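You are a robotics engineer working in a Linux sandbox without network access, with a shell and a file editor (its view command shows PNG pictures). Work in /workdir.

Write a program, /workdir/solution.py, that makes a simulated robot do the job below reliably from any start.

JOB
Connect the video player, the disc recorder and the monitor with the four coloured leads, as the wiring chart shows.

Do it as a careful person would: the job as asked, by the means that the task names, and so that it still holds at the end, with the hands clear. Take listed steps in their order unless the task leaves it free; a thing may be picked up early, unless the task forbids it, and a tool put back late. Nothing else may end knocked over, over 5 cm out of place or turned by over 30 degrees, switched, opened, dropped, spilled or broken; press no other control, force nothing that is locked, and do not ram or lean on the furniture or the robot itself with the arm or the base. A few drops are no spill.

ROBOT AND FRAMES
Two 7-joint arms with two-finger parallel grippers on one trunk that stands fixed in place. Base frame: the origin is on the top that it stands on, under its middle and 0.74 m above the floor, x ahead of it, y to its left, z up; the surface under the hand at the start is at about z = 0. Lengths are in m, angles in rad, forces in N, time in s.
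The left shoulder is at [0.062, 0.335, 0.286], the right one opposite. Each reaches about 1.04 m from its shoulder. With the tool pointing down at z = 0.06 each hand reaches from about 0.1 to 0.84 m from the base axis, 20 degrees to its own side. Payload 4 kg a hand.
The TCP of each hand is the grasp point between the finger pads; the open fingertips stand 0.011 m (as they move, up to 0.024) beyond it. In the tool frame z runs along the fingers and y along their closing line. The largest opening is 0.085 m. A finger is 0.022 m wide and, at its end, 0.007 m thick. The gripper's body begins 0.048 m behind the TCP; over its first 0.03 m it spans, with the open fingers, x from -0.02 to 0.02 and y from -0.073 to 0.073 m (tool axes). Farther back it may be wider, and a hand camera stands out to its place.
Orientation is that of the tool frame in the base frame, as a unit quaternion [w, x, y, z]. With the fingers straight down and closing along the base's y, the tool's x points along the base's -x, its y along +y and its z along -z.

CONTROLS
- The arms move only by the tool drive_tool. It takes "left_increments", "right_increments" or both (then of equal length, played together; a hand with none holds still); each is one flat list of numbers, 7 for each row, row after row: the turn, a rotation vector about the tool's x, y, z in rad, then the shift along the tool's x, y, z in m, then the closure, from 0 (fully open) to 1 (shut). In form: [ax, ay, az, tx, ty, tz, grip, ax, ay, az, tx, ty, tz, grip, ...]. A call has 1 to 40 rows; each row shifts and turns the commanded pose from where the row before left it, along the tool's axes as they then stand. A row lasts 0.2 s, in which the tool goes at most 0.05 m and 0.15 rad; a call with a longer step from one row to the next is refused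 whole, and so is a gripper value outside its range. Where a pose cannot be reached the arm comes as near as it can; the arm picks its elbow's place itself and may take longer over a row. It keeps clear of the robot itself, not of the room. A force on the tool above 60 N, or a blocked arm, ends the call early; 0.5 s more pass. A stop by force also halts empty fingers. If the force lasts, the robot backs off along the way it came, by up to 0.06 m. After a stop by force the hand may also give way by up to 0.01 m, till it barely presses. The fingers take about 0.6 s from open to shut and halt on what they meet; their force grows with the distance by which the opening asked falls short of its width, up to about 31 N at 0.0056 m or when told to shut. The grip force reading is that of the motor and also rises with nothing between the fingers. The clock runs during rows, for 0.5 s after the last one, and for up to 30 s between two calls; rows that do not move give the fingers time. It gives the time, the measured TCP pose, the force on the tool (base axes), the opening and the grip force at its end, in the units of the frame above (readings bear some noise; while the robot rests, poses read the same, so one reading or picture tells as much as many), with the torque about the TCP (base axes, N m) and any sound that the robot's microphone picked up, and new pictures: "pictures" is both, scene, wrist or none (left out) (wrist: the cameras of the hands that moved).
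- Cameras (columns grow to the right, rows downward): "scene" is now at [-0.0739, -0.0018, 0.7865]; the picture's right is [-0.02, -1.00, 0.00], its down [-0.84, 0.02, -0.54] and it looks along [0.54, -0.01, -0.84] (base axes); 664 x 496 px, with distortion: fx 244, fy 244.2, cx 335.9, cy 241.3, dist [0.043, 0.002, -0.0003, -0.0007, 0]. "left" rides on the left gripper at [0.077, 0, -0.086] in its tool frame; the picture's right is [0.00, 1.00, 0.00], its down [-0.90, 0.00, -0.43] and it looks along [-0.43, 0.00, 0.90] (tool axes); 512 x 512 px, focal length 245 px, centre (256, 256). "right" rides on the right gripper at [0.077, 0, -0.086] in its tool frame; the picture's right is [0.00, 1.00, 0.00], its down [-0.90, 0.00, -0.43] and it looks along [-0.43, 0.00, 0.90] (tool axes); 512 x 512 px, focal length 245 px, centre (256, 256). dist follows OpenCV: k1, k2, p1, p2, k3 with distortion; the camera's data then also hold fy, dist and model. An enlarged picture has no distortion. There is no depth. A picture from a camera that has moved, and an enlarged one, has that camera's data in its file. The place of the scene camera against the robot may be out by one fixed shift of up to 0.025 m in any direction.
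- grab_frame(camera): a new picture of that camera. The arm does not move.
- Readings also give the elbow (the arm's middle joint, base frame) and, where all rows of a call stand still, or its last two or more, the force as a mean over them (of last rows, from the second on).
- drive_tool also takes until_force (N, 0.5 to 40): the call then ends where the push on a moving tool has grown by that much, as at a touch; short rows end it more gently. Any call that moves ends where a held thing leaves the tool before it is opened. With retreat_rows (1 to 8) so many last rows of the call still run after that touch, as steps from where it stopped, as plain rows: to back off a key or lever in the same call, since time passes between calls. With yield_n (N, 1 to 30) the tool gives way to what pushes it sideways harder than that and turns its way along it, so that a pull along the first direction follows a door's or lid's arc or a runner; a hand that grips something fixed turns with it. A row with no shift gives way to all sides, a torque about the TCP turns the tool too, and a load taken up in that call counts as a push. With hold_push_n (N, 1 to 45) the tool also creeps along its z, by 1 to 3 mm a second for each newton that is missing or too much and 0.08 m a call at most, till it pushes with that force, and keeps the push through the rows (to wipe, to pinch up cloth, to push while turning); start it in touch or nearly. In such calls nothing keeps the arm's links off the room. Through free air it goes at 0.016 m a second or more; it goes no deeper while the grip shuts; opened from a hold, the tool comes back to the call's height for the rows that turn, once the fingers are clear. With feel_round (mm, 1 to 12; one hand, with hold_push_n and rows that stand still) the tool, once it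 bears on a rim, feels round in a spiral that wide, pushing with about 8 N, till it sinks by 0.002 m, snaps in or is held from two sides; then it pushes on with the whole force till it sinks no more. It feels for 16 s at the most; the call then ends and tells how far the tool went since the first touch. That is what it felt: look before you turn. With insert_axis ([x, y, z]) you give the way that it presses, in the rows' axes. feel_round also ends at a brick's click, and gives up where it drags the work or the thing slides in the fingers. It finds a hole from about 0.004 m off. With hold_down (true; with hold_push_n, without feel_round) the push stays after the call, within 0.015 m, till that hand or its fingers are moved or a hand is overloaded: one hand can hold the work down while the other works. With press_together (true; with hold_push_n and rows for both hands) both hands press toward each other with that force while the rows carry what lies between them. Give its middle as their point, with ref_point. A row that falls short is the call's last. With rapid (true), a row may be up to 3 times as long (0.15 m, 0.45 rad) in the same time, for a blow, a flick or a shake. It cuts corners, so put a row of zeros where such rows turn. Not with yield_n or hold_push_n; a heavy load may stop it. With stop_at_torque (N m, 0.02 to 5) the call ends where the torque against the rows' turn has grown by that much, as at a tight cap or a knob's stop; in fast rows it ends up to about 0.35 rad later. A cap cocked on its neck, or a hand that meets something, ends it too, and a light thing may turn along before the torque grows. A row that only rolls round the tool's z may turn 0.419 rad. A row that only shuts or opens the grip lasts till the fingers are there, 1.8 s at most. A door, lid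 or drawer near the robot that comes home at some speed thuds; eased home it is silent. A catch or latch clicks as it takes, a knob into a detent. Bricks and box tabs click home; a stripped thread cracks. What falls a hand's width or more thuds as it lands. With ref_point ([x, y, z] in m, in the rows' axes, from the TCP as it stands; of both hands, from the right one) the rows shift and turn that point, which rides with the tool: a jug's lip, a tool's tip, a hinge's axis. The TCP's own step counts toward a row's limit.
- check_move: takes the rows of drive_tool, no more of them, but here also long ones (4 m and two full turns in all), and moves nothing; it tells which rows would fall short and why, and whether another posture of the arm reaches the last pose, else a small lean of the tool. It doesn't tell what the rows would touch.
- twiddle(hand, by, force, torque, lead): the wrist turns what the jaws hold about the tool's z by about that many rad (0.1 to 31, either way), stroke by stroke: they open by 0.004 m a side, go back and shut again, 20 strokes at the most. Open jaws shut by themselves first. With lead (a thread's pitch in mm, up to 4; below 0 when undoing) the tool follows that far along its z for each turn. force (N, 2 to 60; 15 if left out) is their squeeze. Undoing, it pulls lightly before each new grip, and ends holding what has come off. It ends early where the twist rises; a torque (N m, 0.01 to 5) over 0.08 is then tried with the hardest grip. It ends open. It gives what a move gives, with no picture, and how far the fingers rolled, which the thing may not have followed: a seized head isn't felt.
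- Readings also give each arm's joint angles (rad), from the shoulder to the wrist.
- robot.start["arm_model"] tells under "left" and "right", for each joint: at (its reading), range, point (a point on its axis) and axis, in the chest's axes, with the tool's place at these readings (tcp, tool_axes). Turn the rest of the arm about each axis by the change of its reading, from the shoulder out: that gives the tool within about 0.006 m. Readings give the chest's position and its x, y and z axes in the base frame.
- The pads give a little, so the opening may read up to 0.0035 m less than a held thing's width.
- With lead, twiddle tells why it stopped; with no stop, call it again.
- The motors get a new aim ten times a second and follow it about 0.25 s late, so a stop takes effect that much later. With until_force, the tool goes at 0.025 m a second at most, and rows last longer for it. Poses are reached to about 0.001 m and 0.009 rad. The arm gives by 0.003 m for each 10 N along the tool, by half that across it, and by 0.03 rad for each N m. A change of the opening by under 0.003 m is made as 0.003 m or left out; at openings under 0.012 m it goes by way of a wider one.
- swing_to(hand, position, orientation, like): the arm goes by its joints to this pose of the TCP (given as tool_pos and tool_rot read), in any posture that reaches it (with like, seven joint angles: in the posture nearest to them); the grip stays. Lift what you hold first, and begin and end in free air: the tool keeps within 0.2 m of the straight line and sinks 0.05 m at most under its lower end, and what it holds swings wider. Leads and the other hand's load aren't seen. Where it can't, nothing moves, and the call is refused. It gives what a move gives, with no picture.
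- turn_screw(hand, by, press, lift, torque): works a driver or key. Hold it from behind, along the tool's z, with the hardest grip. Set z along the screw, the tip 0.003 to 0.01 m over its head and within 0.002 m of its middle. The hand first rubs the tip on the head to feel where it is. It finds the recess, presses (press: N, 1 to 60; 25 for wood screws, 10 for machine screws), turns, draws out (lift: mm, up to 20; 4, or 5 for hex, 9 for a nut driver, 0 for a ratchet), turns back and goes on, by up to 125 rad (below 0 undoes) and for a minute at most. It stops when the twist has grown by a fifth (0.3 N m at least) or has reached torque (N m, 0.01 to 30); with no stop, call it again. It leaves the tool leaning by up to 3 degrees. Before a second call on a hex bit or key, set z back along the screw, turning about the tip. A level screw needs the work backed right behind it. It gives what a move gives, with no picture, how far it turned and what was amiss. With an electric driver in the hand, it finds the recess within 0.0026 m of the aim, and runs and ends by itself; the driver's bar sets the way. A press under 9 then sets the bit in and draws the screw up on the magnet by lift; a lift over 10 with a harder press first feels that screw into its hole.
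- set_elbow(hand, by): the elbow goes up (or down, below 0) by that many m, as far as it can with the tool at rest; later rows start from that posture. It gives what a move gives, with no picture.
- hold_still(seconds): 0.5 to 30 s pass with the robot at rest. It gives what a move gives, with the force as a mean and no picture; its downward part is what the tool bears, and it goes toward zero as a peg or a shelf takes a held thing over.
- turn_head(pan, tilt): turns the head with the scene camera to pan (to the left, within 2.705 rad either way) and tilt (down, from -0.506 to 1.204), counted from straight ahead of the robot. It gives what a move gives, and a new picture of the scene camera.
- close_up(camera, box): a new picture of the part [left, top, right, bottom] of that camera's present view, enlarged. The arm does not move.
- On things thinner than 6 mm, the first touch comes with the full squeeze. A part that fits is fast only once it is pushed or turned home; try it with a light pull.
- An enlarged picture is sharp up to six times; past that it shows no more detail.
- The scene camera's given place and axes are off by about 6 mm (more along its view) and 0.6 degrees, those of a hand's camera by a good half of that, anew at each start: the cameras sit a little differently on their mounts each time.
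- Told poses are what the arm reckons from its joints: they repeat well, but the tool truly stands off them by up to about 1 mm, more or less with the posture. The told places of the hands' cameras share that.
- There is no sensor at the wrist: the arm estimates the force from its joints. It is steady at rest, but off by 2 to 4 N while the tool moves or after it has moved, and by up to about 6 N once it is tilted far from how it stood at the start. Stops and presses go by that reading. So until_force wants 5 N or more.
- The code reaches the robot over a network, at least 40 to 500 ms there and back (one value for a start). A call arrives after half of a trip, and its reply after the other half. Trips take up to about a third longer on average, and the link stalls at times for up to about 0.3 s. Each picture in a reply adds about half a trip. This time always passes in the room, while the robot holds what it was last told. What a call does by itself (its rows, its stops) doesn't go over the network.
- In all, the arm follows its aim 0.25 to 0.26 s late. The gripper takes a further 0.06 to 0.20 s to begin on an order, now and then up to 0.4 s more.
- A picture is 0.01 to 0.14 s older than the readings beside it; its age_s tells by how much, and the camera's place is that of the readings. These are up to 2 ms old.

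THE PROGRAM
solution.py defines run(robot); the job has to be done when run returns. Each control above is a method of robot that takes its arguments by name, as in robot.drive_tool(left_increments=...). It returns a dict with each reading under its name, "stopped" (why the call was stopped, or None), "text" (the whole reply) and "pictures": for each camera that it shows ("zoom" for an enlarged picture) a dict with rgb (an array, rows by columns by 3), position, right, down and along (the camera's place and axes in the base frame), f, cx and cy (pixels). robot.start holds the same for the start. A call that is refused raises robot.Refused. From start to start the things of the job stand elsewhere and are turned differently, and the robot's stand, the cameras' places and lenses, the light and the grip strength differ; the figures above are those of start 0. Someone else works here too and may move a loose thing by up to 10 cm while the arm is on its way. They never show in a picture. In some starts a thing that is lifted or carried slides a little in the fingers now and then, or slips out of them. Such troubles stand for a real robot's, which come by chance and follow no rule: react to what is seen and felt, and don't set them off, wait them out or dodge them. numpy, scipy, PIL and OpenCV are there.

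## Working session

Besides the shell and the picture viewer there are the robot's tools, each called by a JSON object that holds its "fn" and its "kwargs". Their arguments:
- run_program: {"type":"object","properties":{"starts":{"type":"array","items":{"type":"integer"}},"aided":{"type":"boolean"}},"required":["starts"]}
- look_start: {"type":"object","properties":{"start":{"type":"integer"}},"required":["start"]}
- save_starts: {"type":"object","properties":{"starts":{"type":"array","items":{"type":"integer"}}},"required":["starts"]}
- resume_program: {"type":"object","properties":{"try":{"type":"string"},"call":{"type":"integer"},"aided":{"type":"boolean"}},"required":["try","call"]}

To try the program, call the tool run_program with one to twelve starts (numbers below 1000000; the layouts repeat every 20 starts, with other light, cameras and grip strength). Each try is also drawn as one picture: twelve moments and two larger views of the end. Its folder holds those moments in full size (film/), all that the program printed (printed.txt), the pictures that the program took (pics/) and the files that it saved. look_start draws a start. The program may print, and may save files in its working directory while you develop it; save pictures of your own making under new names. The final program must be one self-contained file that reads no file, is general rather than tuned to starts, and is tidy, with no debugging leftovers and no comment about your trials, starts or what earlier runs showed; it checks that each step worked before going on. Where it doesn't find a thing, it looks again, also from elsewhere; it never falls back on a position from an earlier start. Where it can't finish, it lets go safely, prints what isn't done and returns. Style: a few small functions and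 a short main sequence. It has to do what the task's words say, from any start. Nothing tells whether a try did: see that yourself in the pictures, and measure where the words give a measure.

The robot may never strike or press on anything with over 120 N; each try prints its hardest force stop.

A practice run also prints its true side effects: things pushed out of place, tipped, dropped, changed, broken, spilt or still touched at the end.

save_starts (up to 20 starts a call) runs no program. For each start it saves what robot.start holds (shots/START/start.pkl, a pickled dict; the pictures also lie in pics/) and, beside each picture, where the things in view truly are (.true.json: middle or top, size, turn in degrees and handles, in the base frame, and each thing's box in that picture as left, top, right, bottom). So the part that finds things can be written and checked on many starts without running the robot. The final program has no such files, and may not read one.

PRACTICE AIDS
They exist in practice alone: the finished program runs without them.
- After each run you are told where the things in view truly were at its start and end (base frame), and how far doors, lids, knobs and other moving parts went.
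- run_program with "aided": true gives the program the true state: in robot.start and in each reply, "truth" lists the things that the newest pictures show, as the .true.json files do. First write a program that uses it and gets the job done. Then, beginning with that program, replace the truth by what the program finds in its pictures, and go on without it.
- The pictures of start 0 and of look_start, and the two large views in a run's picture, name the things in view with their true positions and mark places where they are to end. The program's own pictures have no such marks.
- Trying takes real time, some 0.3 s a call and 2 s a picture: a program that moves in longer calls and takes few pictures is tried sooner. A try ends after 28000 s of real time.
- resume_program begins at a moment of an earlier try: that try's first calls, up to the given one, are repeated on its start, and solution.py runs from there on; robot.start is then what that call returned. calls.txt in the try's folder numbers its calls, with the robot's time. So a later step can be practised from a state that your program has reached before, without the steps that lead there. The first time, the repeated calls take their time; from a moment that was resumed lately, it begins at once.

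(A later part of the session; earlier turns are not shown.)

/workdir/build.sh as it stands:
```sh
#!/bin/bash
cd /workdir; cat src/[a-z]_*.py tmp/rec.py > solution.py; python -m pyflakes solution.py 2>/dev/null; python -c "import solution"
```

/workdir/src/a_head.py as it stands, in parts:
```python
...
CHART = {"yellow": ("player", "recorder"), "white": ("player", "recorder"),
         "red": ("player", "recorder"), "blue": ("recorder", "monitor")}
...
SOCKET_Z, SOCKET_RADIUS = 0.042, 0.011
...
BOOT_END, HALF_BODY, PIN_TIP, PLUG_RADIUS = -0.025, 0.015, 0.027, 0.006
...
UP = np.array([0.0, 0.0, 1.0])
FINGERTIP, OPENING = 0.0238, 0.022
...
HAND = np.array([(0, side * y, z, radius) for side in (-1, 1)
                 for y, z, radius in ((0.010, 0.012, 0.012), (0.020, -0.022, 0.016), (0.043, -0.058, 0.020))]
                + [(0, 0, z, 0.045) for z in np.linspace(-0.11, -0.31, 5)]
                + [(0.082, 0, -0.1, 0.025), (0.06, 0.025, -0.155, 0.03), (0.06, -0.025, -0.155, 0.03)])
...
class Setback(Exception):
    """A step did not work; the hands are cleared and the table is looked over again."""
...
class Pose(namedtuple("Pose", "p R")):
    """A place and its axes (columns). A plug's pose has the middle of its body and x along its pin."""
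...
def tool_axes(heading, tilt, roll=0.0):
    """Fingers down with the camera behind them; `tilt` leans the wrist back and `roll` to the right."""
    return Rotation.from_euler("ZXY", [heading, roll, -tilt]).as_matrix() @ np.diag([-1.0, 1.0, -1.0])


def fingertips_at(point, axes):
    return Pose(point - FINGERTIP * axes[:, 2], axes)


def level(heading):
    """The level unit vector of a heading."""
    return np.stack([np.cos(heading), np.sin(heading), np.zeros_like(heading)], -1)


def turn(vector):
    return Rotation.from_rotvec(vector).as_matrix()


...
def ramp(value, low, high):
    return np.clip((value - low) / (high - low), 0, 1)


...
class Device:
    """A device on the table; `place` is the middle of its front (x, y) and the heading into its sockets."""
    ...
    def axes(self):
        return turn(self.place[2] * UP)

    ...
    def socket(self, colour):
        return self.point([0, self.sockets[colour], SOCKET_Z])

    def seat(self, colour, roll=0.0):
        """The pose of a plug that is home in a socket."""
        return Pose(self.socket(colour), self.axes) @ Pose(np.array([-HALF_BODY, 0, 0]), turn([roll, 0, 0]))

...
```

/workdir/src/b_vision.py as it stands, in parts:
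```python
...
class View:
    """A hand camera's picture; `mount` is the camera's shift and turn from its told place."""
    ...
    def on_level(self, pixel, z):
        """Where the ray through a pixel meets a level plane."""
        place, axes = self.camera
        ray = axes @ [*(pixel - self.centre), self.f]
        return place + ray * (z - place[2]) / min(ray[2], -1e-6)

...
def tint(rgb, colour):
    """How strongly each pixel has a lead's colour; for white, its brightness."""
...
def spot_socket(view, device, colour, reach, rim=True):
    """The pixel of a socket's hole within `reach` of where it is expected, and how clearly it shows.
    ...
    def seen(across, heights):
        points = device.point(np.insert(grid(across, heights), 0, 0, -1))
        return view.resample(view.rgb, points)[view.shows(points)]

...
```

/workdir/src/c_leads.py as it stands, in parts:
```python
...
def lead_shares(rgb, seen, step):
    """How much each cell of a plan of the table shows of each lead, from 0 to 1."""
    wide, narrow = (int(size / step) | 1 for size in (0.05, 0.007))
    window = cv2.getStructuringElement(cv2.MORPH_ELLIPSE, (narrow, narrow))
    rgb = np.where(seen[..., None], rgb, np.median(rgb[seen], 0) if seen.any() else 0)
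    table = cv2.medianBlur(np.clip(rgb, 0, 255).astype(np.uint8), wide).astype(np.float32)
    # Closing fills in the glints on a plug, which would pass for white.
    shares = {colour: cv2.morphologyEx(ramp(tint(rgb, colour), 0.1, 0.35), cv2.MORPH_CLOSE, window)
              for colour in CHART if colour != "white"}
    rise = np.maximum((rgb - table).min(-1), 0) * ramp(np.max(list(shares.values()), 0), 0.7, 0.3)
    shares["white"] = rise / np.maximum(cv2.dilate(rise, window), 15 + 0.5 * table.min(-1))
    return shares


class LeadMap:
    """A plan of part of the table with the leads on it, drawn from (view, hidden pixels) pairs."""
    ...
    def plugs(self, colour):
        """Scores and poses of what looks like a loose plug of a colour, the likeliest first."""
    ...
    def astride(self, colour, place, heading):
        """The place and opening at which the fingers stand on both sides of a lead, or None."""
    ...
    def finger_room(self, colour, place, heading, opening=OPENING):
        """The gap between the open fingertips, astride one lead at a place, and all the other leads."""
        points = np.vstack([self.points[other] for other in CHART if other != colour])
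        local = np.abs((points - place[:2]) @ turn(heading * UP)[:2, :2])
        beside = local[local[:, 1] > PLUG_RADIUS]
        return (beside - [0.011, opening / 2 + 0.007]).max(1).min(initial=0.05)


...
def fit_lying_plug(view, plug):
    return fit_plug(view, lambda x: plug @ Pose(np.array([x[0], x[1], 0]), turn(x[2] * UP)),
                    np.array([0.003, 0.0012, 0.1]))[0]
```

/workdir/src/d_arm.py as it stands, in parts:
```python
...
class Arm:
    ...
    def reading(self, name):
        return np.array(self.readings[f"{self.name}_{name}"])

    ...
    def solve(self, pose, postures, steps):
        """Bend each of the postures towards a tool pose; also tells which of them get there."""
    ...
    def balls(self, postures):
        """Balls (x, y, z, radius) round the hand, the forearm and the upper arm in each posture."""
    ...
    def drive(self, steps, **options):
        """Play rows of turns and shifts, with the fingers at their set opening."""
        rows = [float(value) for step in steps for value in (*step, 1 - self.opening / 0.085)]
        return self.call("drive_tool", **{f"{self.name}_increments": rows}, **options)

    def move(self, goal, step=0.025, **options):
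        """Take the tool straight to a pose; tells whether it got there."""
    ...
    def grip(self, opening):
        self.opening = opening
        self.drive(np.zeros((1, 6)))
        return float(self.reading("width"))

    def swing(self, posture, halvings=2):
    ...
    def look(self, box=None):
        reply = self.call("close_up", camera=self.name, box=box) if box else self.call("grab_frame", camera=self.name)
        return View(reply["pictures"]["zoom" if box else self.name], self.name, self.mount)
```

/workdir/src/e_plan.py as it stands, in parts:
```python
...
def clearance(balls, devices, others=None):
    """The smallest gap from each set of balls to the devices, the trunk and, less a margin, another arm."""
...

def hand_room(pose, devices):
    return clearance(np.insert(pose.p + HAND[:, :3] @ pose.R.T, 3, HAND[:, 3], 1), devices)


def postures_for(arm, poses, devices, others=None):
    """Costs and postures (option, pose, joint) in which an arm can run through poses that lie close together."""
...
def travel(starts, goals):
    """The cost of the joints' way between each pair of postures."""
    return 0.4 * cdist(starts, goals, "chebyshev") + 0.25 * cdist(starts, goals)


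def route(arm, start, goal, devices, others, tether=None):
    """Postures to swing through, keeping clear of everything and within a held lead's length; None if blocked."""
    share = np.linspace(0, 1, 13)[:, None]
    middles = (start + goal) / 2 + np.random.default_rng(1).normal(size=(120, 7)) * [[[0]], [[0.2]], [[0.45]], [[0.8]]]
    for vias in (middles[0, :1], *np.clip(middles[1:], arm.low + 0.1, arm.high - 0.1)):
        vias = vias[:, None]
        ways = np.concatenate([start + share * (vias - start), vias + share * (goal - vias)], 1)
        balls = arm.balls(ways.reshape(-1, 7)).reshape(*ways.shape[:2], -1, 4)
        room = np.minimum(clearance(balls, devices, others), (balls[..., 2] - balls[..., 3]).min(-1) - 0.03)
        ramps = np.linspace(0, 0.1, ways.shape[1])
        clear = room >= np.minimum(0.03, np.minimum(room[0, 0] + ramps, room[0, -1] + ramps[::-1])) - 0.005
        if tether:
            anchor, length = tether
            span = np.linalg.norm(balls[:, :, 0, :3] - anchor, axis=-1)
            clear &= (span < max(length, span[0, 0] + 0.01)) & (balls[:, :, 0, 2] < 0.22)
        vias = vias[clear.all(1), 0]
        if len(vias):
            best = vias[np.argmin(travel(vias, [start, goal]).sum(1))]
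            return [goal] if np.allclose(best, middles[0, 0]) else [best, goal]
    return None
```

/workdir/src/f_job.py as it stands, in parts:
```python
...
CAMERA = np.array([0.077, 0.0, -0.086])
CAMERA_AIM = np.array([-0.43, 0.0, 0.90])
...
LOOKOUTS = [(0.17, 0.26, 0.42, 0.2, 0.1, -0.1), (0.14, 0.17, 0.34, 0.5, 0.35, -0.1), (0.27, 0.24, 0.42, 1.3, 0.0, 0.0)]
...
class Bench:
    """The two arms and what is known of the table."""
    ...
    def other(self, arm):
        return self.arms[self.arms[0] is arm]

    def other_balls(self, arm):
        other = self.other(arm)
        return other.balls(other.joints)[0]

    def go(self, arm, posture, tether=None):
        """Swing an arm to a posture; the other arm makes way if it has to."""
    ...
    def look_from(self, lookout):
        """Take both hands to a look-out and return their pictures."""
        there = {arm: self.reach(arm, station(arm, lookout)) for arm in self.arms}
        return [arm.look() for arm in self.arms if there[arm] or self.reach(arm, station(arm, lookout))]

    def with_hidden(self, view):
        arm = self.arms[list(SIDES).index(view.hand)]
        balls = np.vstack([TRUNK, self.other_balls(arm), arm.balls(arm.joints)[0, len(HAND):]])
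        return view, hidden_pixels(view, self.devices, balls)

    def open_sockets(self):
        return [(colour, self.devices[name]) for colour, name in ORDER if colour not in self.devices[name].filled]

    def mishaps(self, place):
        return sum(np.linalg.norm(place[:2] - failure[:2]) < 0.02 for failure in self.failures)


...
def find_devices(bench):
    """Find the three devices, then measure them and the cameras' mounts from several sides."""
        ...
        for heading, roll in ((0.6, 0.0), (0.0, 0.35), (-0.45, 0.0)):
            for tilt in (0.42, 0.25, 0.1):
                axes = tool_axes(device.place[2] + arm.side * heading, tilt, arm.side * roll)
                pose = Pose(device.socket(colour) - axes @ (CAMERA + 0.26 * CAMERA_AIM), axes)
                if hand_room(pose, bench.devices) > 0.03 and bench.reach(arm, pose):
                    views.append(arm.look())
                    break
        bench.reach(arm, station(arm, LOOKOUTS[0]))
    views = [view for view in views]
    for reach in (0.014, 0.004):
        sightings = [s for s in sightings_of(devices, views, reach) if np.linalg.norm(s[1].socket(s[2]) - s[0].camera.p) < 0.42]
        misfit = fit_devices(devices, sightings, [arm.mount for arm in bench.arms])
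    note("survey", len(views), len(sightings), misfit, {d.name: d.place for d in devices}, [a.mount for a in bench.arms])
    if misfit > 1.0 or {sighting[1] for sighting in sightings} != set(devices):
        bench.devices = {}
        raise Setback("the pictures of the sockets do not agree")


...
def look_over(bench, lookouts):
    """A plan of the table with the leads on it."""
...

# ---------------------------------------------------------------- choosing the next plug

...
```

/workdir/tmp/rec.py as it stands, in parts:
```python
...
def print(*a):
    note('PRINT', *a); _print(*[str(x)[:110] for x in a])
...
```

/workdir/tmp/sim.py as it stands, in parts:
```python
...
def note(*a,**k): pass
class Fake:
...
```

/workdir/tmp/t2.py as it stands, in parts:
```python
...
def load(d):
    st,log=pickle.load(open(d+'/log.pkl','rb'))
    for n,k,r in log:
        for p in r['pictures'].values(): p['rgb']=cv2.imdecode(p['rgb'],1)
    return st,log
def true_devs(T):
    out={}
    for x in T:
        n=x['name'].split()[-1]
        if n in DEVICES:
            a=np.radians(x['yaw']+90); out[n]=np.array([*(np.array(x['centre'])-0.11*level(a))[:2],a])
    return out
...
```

View /workdir/tmp/m0.png

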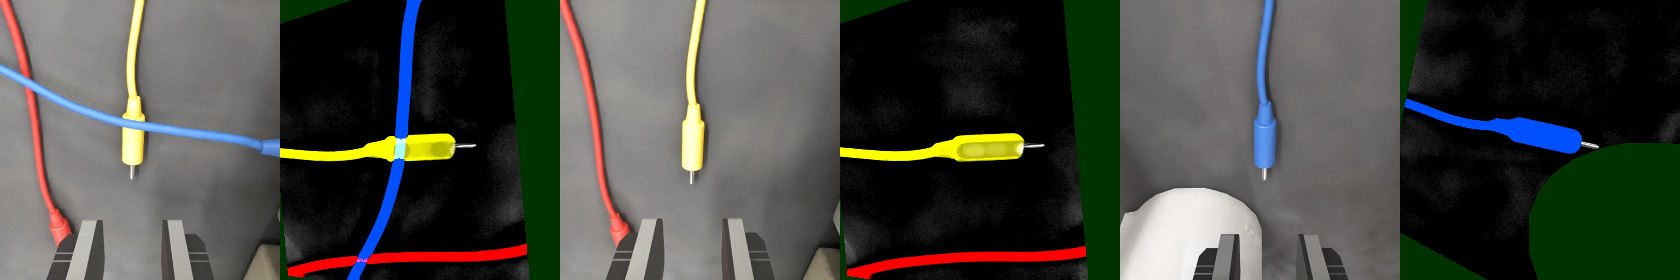

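```bash
cd /workdir; python - <<'E'
s=open('src/c_leads.py').read()
s=s.replace("ramp(tint(rgb, colour), 0.1, 0.35)","ramp(tint(rgb, colour), 0.09, 0.27)")
open('src/c_leads.py','w').write(s)

s=open('src/e_plan.py').read()
s=s.replace('''def hand_room(pose, devices):
    return clearance(np.insert(pose.p + HAND[:, :3] @ pose.R.T, 3, HAND[:, 3], 1), devices)
''','''def hand_room(pose, devices, opening=OPENING):
    centres = HAND[:, :3].copy()
    centres[:6, 1] += np.sign(centres[:6, 1]) * (opening - OPENING) / 2
    return clearance(np.insert(pose.p + centres @ pose.R.T, 3, HAND[:, 3], 1), devices)
''')
open('src/e_plan.py','w').write(s)

s=open('src/f_job.py').read()
a=s.index('# ---------------------------------------------------------------- choosing the next plug')
s=s[:a]
s=s.replace('''    views = [view for view in views]
''','')
open('src/f_bench.py','w').write(s)
import os; os.remove('src/f_job.py')
E
cat > src/g_choose.py <<'E'
# ---------------------------------------------------------------- choosing what to do next

ORDER = [("red", "player"), ("white", "player"), ("yellow", "player"), ("yellow", "recorder"),
         ("white", "recorder"), ("red", "recorder"), ("blue", "monitor"), ("blue", "recorder")]
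HOVER, STANDOFF, LEAD_LENGTH = 0.08, 0.008, 0.40
Job = namedtuple("Job", "colour device plug arm tilt roll pick put")
Drag = namedtuple("Drag", "colour arm place heading tilt start shift swivel")


def lead_ends(bench, table, colour):
    """The poses of a lead's two plugs, in the order of its devices on the chart; None for one that is not seen."""
    devices = [bench.devices[name] for name in CHART[colour]]
    ends = [device.seat(colour) if colour in device.filled else None for device in devices]
    found = sorted(table.plugs(colour), key=lambda scored: 0.1 * bench.mishaps(scored[1].p) - scored[0])
    loose = sorted([plug for _, plug in found[:ends.count(None)]], key=lambda plug: -plug.p[1])
    if len(loose) == 1 and ends == [None, None] and loose[0].R[1, 0] < 0:
        return [None, loose[0]]
    return [end or (loose.pop(0) if loose else None) for end in ends]


def lead_course(first, second):
    """Roughly where a lead will lie between two plugs: a curve of its length that leaves both straight."""
    t = np.linspace(0, 1, 40)[:, None]
    for bulge in np.arange(0.06, 0.3, 0.02):
        knots = [plug.p + (BOOT_END - bulge * inner) * plug.R[:, 0]
                 for plug, inner in ((first, 0), (first, 1), (second, 1), (second, 0))]
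        course = np.hstack([(1 - t) ** 3, 3 * t * (1 - t) ** 2, 3 * t ** 2 * (1 - t), t ** 3]) @ knots
        if np.linalg.norm(np.diff(course, axis=0), axis=1).sum() > LEAD_LENGTH:
            break
    return np.vstack([first.p, course])


def grasp_of(plug, tilt):
    """The tool pose that takes a lying plug by the rear of its body."""
    return pinch_at(plug.p - 0.003 * plug.R[:, 0], plug.heading, tilt) + 0.001 * UP


def pinch_at(place, heading, tilt):
    """The tool pose in which the shut fingertips just reach the table at a place."""
    return fingertips_at(np.array([*place[:2], 0.011 * np.sin(tilt)]), tool_axes(heading, tilt))


def way_in(device, colour, roll, hold):
    """Tool poses that bring a plug home: waiting above and before the socket, just short of it, and seated."""
    seated = device.seat(colour, roll) @ hold
    short = seated + (HALF_BODY - PIN_TIP - STANDOFF) * device.axes[:, 0]
    return [short + device.axes @ [-0.03, 0, 0.05], short, seated]


def anchor_of(bench, colour):
    """Where a lead leaves its seated plug; None if both plugs are loose."""
    seats = [device.seat(colour) for device in bench.devices.values() if colour in device.filled]
    return seats[0].p + BOOT_END * seats[0].R[:, 0] if seats else None


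def plan_job(bench, plug, colour, device):
    """The easiest way for either arm to take a plug to its socket, or None."""
    options = []
    for arm, tilt in product(bench.arms, (0.2, 0.35)):
        grasp = grasp_of(plug, tilt)
        if hand_room(grasp, bench.devices) < 0.004:
            continue
        pick_cost, picks = postures_for(arm, [grasp + HOVER * UP, grasp], bench.devices)
        pick_cost += travel([arm.joints], picks[:, 0])[0]
        for roll in arm.side * np.array([0.0, 0.25, 0.5] if len(picks) else []):
            poses = way_in(device, colour, roll, plug.inverse @ grasp)
            put_cost, puts = postures_for(arm, poses, bench.devices)
            if len(puts) and hand_room(poses[-1], bench.devices) > 0.002:
                cost = pick_cost[:, None] + put_cost + 2 * travel(picks[:, 0], puts[:, 0]) + abs(roll) + tilt
                pick, put = np.unravel_index(np.argmin(cost), cost.shape)
                options.append((cost[pick, put], Job(colour, device, plug, arm, tilt, roll, picks[pick], puts[put])))
    for cost, job in sorted(options, key=lambda option: option[0])[:4]:
        if route(job.arm, job.pick[0], job.put[0], bench.devices, None, anchor_of(bench, colour)):
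            note("job", colour, device.name, job.arm.name, cost, job.tilt, job.roll, plug.p[:2], np.degrees(plug.heading), round(np.abs(job.pick[0] - job.put[0]).max(), 1))
            return job
    return None


def pinches_near(bench, table, colour, plug):
    """Places and headings at which the fingers can take hold of a lead, the best ones near its plug first."""
    points, options = table.points[colour], []
    for point in points[np.unique(np.round(points / 0.015), axis=0, return_index=True)[1]]:
        for heading in np.arange(-np.pi, np.pi, np.pi / 12):
            place, opening = table.astride(colour, np.append(point, 0), heading) or (None, None)
            if not opening or table.finger_room(colour, place, heading, opening) < 0.003:
                continue
            distance = np.linalg.norm(place - plug.p)
            for tilt in (0.15, 0.35) if distance < 0.012 else (0.15,):
                room = hand_room(pinch_at(place, heading, tilt), bench.devices, opening)
                if room > 0.003:
                    cost = 10 * distance + 20 * opening + np.exp(-room / 0.005) + bench.mishaps(place) \
                        + np.exp(-table.finger_room(colour, place, heading, opening) / 0.008)
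                    options.append((cost, place, heading, tilt))
    return [option[1:] for option in sorted(options, key=lambda option: option[0])]


def drops_for(bench, table, colour, plug, place, heading):
    """Shifts and turns of a pinched lead that leave its plug easy to take, the best first."""
    heading += np.pi * (level(heading) @ (plug.p + 0.02 * plug.R[:, 0] - place) < 0)
    reach, anchor, options = level(heading) @ (plug.p - place), anchor_of(bench, colour), []
    for x, y, swivel in product(np.arange(-0.12, 0.13, 0.03), np.arange(-0.12, 0.13, 0.03), (-0.7, 0.0, 0.7)):
        shift = np.array([x, y, 0])
        moved = Pose(place + shift + reach * level(heading + swivel), turn((heading + swivel) * UP))
        if np.linalg.norm(moved.p - plug.p) < 0.04 or (anchor is not None and np.linalg.norm(
                place + shift - anchor) > max(0.36 - abs(reach), np.linalg.norm(place - anchor) - 0.01)):
            continue
        room = min(table.finger_room(colour, moved.p, moved.heading), hand_room(grasp_of(moved, 0.3), bench.devices))
        astray = max(0, 0.2 - moved.p[0]) + max(0, abs(moved.p[1]) - 0.36)
        options.append((4 * np.linalg.norm(shift) + 0.3 * abs(swivel) - 40 * min(room, 0.04) + 15 * astray
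                        + max(0, -moved.R[0, 0]) + bench.mishaps(moved.p), shift, swivel))
    return [option[1:] for option in sorted(options, key=lambda option: option[0])]


def drag_poses(drag):
    """Tool poses of a drag: above the lead, on it, lifted, carried over, set down and above it again."""
    take = pinch_at(drag.place, drag.heading, drag.tilt)
    leave = pinch_at(drag.place + drag.shift, drag.heading + drag.swivel, drag.tilt) + 0.003 * UP
    return [take + HOVER * UP, take, take + 0.025 * UP, leave + 0.03 * UP, leave, leave + HOVER * UP]


def plan_drag(bench, table, colour, plug):
    """A way to pull an awkward plug out into the open by its lead, or None."""
    for place, heading, tilt in pinches_near(bench, table, colour, plug)[:25]:
        options = []
        for (shift, swivel), arm in product(drops_for(bench, table, colour, plug, place, heading)[:3], bench.arms):
            drag = Drag(colour, arm, place, heading, tilt, None, shift, swivel)
            if min(hand_room(pose, bench.devices) for pose in drag_poses(drag)) > 0.002:
                cost, postures = postures_for(arm, drag_poses(drag), bench.devices)
                cost += travel([arm.joints], postures[:, 0])[0] + 0.3 * len(options)
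                options += [(cost[index], drag._replace(start=postures[index, 0])) for index in np.argsort(cost)[:1]]
        for cost, drag in sorted(options, key=lambda option: option[0]):
            if route(drag.arm, drag.arm.joints, drag.start, bench.devices, None):
                note("drag", colour, drag.arm.name, cost, "plug", plug.p[:2], np.degrees(plug.heading), "at", place[:2], np.degrees(heading), tilt, drag.shift[:2], drag.swivel)
                return drag
    return None


def next_step(bench, table):
    """The next plug to push home, or else the next one to drag into the open; None if none can be reached."""
    ends = {colour: dict(zip(CHART[colour], lead_ends(bench, table, colour))) for colour in CHART}
    loose = [(ends[c][device.name], c, device) for c, device in bench.open_sockets() if ends[c][device.name]]
    ranked = []
    for plug, colour, device in loose:
        far_end = [end for name, end in ends[colour].items() if name != device.name][0]
        course = lead_course(device.seat(colour), far_end or plug)
        buries = sum(np.linalg.norm((course - other.p)[:, :2], axis=1).min() < 0.04 for other, c, _ in loose if c != colour)
        covered = table.finger_room(colour, plug.p, plug.heading) < 0.001 or bench.mishaps(plug.p) > 1
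        ranked.append((3 * covered + buries + bench.mishaps(plug.p), covered, plug, colour, device))
    note("rank", *[f"{c[0]}{d.name[0]}:{r}" for r, _, _, c, d in ranked])
    for _, covered, plug, colour, device in sorted(ranked, key=lambda entry: entry[0]):
        step = not covered and plan_job(bench, plug, colour, device) or plan_drag(bench, table, colour, plug)
        if step:
            return step
        note("stuck", colour, device.name, plug.p, np.degrees(plug.heading))
    return None


def step_for_unseen(bench, table):
    """A drag for a lead whose loose plug is hidden: it is taken far from its other plug."""
    for colour, _ in bench.open_sockets():
        ends, points = lead_ends(bench, table, colour), np.insert(table.points[colour], 2, PLUG_RADIUS, 1)
        if None in ends and len(points):
            known = (ends[0] or ends[1] or Pose(points.mean(0), None)).p
            furthest = points[np.argmax(np.linalg.norm(points - known, axis=1))]
            away = furthest - known
            drag = plan_drag(bench, table, colour, Pose(furthest, turn(np.arctan2(away[1], away[0]) * UP)))
            if drag:
                return drag
    return None


E
cat > src/h_work.py <<'E'
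# ---------------------------------------------------------------- handling plugs and leads

def zoom_on(arm, point, size):
    """An enlarged picture, `size` pixels wide, round a point."""
    local = (point - arm.pose.p) @ arm.pose.R - CAMERA
    pixel = 256 + 245 * np.array([local[1], local @ np.cross(CAMERA_AIM, [0, 1, 0])]) / (local @ CAMERA_AIM)
    left, top = np.clip(pixel - size / 2, 0, 512 - size).astype(int).tolist()
    return arm.look([left, top, left + size, top + size])


def look_closely(bench, arm, place):
    view = zoom_on(arm, place, 200)
    return view, LeadMap([bench.with_hidden(view)], place, (0.07, 0.07), 0.0005)


def take(arm, pose, widths):
    """Lower the fingers to a pose and shut them on something within a range of widths."""
    arm.move(pose + 0.02 * UP)
    free = arm.reading("contact_force")
    if not arm.move(pose, step=0.007) or arm.reading("contact_force")[2] - free[2] > 10:
        raise Setback("the fingers did not get down to the table")
    note("down", arm.pose.p - pose.p, arm.reading("contact_force") - free)
    arm.grip(0.0)
    note("gripped", arm.reading("width"))
    check_held(arm, widths)


def check_held(arm, widths=(0.0095, 0.0135)):
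    if not widths[0] < arm.reading("width") < widths[1]:
        raise Setback(f"the {arm.name} hand does not hold what it should")


def let_go(arm):
    """Open the fingers a little and lift them clear."""
    if arm.opening < OPENING:
        arm.grip(OPENING)
    if arm.pose.p[2] < 0.085:
        arm.move(arm.pose + (0.03 * UP - 0.05 * arm.pose.R[:, 2]))
    arm.opening, arm.busy = OPENING, False


def pull_clear(bench, drag):
    """Pinch a lead and carry it a little way, so that its plug comes to lie in the open."""
    arm = drag.arm
    bench.failures.append(drag.place)
    try:
        bench.go(arm, drag.start)
        table = look_closely(bench, arm, drag.place)[1]
        place, opening = table.astride(drag.colour, drag.place, drag.heading) or (None, None)
        if not opening or table.finger_room(drag.colour, place, drag.heading, opening) < 0:
            raise Setback(f"the {drag.colour} lead does not lie as it seemed")
        poses = drag_poses(drag._replace(place=place))
        note("pinch", place - drag.place, opening)
        if hand_room(poses[1], bench.devices, opening) < -0.002:
            raise Setback(f"there is no room for the hand at the {drag.colour} lead")
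        arm.opening = opening
        take(arm, poses[1], (0.0005, 0.02))
        arm.move(poses[2])
        arm.move(poses[3], step=0.015)
        note("dragged", arm.reading("width"), arm.reading("contact_force"))
        arm.move(poses[4], step=0.012)
    finally:
        let_go(arm)


def pick_up(bench, job):
    """Look closely at the plug, take it and lift it; returns the tool's pose in the plug's frame."""
    arm = job.arm
    bench.go(arm, job.pick[0])
    view, table = look_closely(bench, arm, job.plug.p)
    near = [plug for _, plug in table.plugs(job.colour)
            if np.linalg.norm(plug.p - job.plug.p) < 0.025 and plug.R[:, 0] @ job.plug.R[:, 0] > 0.85]
    if not near:
        raise Setback(f"the {job.colour} plug is not where it was")
    plug = fit_lying_plug(view, near[0])
    grasp = grasp_of(plug, job.tilt)
    room = table.finger_room(job.colour, plug.p, plug.heading)
    note("hover", plug.p[:2], np.degrees(plug.heading), room, plug=plug, colour=job.colour)
    if room < -0.001 or hand_room(grasp, bench.devices) < 0:
        raise Setback(f"there is no room for the fingers at the {job.colour} plug")
    take(arm, grasp, (0.0095, 0.0135))
    hold = Pose((plug.inverse @ arm.pose).p * [1, 0, 1], tool_axes(0.0, job.tilt))
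    note("hold", hold=hold, colour=job.colour)
    zoom_on(arm, plug.p, 130)
    arm.move(arm.pose + HOVER * UP, step=0.02)
    check_held(arm)
    return hold


def hold_down(bench, job):
    """Press the other hand's shut fingers on top of the device, as nearly in line with the socket as they can."""
    helper, device = bench.other(job.arm), job.device
    others = np.vstack([*job.arm.balls(job.put), bench.other_balls(helper)])
    options = []
    for depth, aside, lean, heading in product((0.06, 0.13), (0.0, 0.06), (0.0, 0.4), (0.7, 1.8)):
        edge = device.size[1] / 2 - 0.03
        across = np.clip(device.sockets[job.colour] + helper.side * aside, -edge, edge)
        point = device.point([depth, across, device.size[2] + 0.011 * np.sin(lean)])
        pose = fingertips_at(point, turn([-helper.side * lean, 0, 0]) @ tool_axes(helper.side * heading, 0.0))
        cost, postures = postures_for(helper, [pose + 0.05 * UP, pose], bench.devices, others)
        cost += travel([helper.joints], postures[:, 0])[0] + 10 * abs(across - device.sockets[job.colour]) + lean
        options += [(cost[index], postures[index, 0], pose) for index in np.argsort(cost)[:1]]
    for _, posture, pose in sorted(options, key=lambda option: option[0])[:4]:
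        if route(helper, helper.joints, posture, bench.devices, bench.other_balls(helper)):
            bench.go(helper, posture)
            helper.busy = True
            helper.opening = 0.0
            helper.move(pose + 0.006 * UP, step=0.012)
            reply = helper.drive(np.zeros((10, 6)), hold_push_n=25, hold_down=True, insert_axis=(-UP @ pose.R).tolist())
            note("brace", pose.p, helper.pose.p - pose.p, helper.reading("contact_force"), reply["stopped"])
            return True
    note("no brace")
    return False


def push_home(bench, job, hold):
    """Line the pin up with the hole and push until the plug clicks."""
    arm, device = job.arm, job.device
    for attempt, raised in enumerate((0.0, 0.0035, -0.0035)):
        if not arm.move(way_in(device, job.colour, job.roll, hold)[1] + raised * UP, step=0.012):
            raise Setback(f"the way to the {device.name}'s {job.colour} socket is blocked")
        check_held(arm)
        view = zoom_on(arm, (arm.pose @ hold.inverse).p, 130)
        pixel, quality = spot_socket(view, device, job.colour, 0.006, rim=False)
        shift = view.on_level(pixel, SOCKET_Z) - device.socket(job.colour)
        note("standoff", quality, shift @ device.axes, hold=hold, seat=device.seat(job.colour, job.roll))
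        if quality > 0.2:
            device.place[:2] += shift[:2]
        short = way_in(device, job.colour, job.roll, hold)[1] + raised * UP
        arm.move(short + (STANDOFF - 0.003) * device.axes[:, 0])
        reply = arm.drive(np.zeros((10, 6)), hold_push_n=28, feel_round=4,
                          insert_axis=(device.axes[:, 0] @ arm.pose.R).tolist())
        error = (arm.pose.p - way_in(device, job.colour, job.roll, hold)[2].p) @ device.axes
        note("push", reply.get("heard"), error, reply.get(f"the {arm.name} tool went since the first touch"), reply.get(f"{arm.name}_mean force"))
        zoom_on(arm, (arm.pose @ hold.inverse).p, 130)
        if "snap" in str(reply.get("heard")):
            device.filled.add(job.colour)
            return
    raise Setback(f"the {job.colour} plug did not click into the {device.name}")


def release_device(helper):
    if helper.busy:
        helper.opening, helper.busy = OPENING, False
        helper.move(helper.pose + 0.06 * UP)


def put_back(bench, job):
    """Draw a plug back from its socket and lay it where it came from."""
    arm = job.arm
    if np.linalg.norm(arm.pose.p - job.device.socket(job.colour)) < 0.07:
        arm.move(arm.pose + -0.03 * job.device.axes[:, 0], step=0.01)
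        arm.move(arm.pose + 0.05 * UP)
    release_device(bench.other(arm))
    bench.go(arm, job.pick[0], anchor_of(bench, job.colour))
    arm.move(grasp_of(job.plug, job.tilt) + 0.004 * UP, step=0.015)


def connect(bench, job):
    """Take one plug from the table to its socket."""
    arm = job.arm
    try:
        arm.busy = True
        hold = pick_up(bench, job)
        waiting = way_in(job.device, job.colour, job.roll, hold)[0]
        bench.go(arm, arm.solve(waiting, job.put[:1], 10)[0][0], anchor_of(bench, job.colour))
        check_held(arm)
        zoom_on(arm, (arm.pose @ hold.inverse).p, 130)
        hold_down(bench, job)
        push_home(bench, job, hold)
    except Setback:
        bench.failures.append(job.plug.p)
        if arm.opening == 0 and arm.reading("width") > 0.002 and arm.pose.p[2] > 0.045:
            put_back(bench, job)
        raise
    finally:
        let_go(arm)
        release_device(bench.other(arm))


# ---------------------------------------------------------------- the job

def advance(bench):
    """Look the table over, from more sides if need be, and take one step; tells whether there was one."""
    step = next_step(bench, look_over(bench, LOOKOUTS[:1]))
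    if not step:
        table = look_over(bench, LOOKOUTS)
        step = next_step(bench, table) or step_for_unseen(bench, table)
    if step:
        (connect if isinstance(step, Job) else pull_clear)(bench, step)
    return bool(step)


def run(robot):
    bench = Bench(robot)
    for arm in bench.arms:
        arm.grip(OPENING)
    for _ in range(18):
        try:
            if not bench.devices:
                find_devices(bench)
            if not bench.open_sockets() or not advance(bench):
                break
        except Setback as setback:
            print("Setback:", setback)
    bench.look_from(LOOKOUTS[0])
    for colour, device in bench.open_sockets():
        print(f"Not done: the {colour} plug is not in the {device.name}.")
E
rm src/g_work.py; python - <<'E'
s=open('/workdir/src/e_plan.py').read()
s=s.replace("def route(arm, start, goal, devices, others, tether=None):","def route(arm, start, goal, devices, others, anchor=None):")
s=s.replace('''        if tether:
            anchor, length = tether
''','''        if anchor is not None:
''').replace("max(length, span[0, 0] + 0.01)","max(LEAD_LENGTH - 0.03, span[0, 0] + 0.01)")
open('/workdir/src/e_plan.py','w').write(s)
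s=open('/workdir/src/f_bench.py').read()
s=s.replace("tether","anchor")
open('/workdir/src/f_bench.py','w').write(s)
s=open('/workdir/src/d_arm.py').read()
s=s.replace('''        self.drive(np.zeros((1, 6)))
        return float(self.reading("width"))
''','''        self.drive(np.zeros((1, 6)))
''')
open('/workdir/src/d_arm.py','w').write(s)
E
./build.sh; cat > tmp/t6.py <<'E'
import sys; sys.path.insert(0,'tmp')
from sim import *
import sim
from t2 import load,true_devs
sim.note=lambda *a,**k: print('    ',*[np.round(x,3) if isinstance(x,(float,np.ndarray)) else x for x in a])
for s in (0,6,8,9,13,14):
    st,log=load(f'runs/009_start{s}'); T=st['truth']; rb=Fake(st); b=Bench(rb); rb.rd=b.arms[0].readings; rb.rd.update(log[1][2])
    b.devices={n:Device(n,p) for n,p in true_devs(T).items()}
    views=[b.with_hidden(View(p,h,np.zeros(6))) for n,k,r in log[2:4] for h,p in r['pictures'].items()]
    M=LeadMap(views,(0.3,0),(0.3,0.6),0.0015); t=time.time()
    print(s); next_step(b,M); print('   cpu %.1f'%(time.time()-t))
    for c in CHART:
        for e in lead_ends(b,M,c):
            if e and hand_room(grasp_of(e,0.3),b.devices)<0.004:
                t=time.time(); print('  ',c,bool(plan_drag(b,M,c,e)),'cpu %.1f'%(time.time()-t))
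    step_for_unseen(b,M)
E
python tmp/t6.py
```

```text
0
     rank rp:4 wp:0 yp:1 yr:1 wr:0 rr:1 bm:2 br:0
     drag white right -0.044 plug [0.4 0.2] 108.862 at [0.4 0.2] -45.0 0.35 [-0.1  0.1] 0.0
   cpu 1.2
     drag yellow right -1.018 plug [ 0.4 -0.1] -79.251 at [ 0.4 -0.1] -45.0 0.35 [-0.1 -0. ] -0.7
   yellow True cpu 1.0
     drag white right -0.044 plug [0.4 0.2] 108.862 at [0.4 0.2] -45.0 0.35 [-0.1  0.1] 0.0
   white True cpu 0.9
     drag red right -0.122 plug [ 0.4 -0.2] -79.251 at [ 0.4 -0.2] -60.0 0.15 [-0.  -0.1] 0.0
   red True cpu 1.0
6
     rank rp:0 wp:1 yp:1 yr:3 wr:1 rr:0 bm:2 br:2
     job red player left -1.971 0.2 0.0 [0.3 0.2] 85.944 0.9
   cpu 1.0
     drag white right 0.336 plug [0.4 0.3] 80.214 at [0.4 0.3] 30.0 0.35 [-0.1  0. ] 0.0
   white True cpu 1.1
8
     rank rp:0 wp:3 yp:1 yr:0 wr:1 rr:2 br:0
     job red player right 0.99 0.35 -0.0 [0.2 0.3] 91.673 1.6
   cpu 0.6
     drag yellow right -0.804 plug [0.4 0. ] -84.98 at [0.4 0.2] -30.0 0.15 [-0.1  0. ] 0.0
   yellow True cpu 0.9
     drag blue right 0.012 plug [0.2 0.1] -100.521 at [0.2 0.1] -120.0 0.35 [0.  0.1] 0.7
9
     rank rp:0 wp:1 yp:0 yr:0 wr:0 rr:3 bm:3 br:2
     job red player right -0.429 0.35 -0.0 [0.2 0.3] 85.944 0.9
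   cpu 0.7
     drag yellow right 0.58 plug [0.4 0.4] 85.944 at [0.4 0.4] 45.0 0.35 [-0.  -0.1] -0.7
   yellow True cpu 0.9
     drag yellow right 0.849 plug [ 0.3 -0. ] -96.439 at [ 0.3 -0. ] 75.0 0.35 [-0.1 -0.1] 0.7
   yellow True cpu 1.0
     drag blue right 1.073 plug [0.1 0.4] 91.673 at [0.2 0.3] 120.0 0.15 [ 0.1 -0. ] 0.0
   blue True cpu 12.4
13
     rank rp:1 wp:0 yp:0 yr:0 wr:1 rr:2 br:1
     job white player right 0.453 0.35 -0.0 [0.2 0.3] 91.673 1.2
   cpu 0.8
     drag yellow left -0.975 plug [0.3 0.3] 91.673 at [0.3 0.1] 45.0 0.15 [-0.1 -0.1] 0.7
   yellow True cpu 1.0
     drag yellow left -1.169 plug [ 0.3 -0.2] -84.98 at [ 0.3 -0.2] -45.0 0.35 [-0.  -0.1] 0.0
   yellow True cpu 1.0
     drag blue left 1.01 plug [ 0.1 -0.4] -94.504 at [ 0.1 -0.3] -105.0 0.15 [0.  0.1] 0.7
14
     rank rp:0 wp:3 yp:0 yr:0 wr:0 rr:5 bm:1 br:1
     job red player left -1.623 0.35 0.0 [0.3 0.2] 80.214 1.0
   cpu 0.9
     drag blue left 1.425 plug [ 0.1 -0.3] -102.169 at [ 0.1 -0.3] -135.0 0.15 [0.1 0. ] 0.7
   blue True cpu 0.9
```

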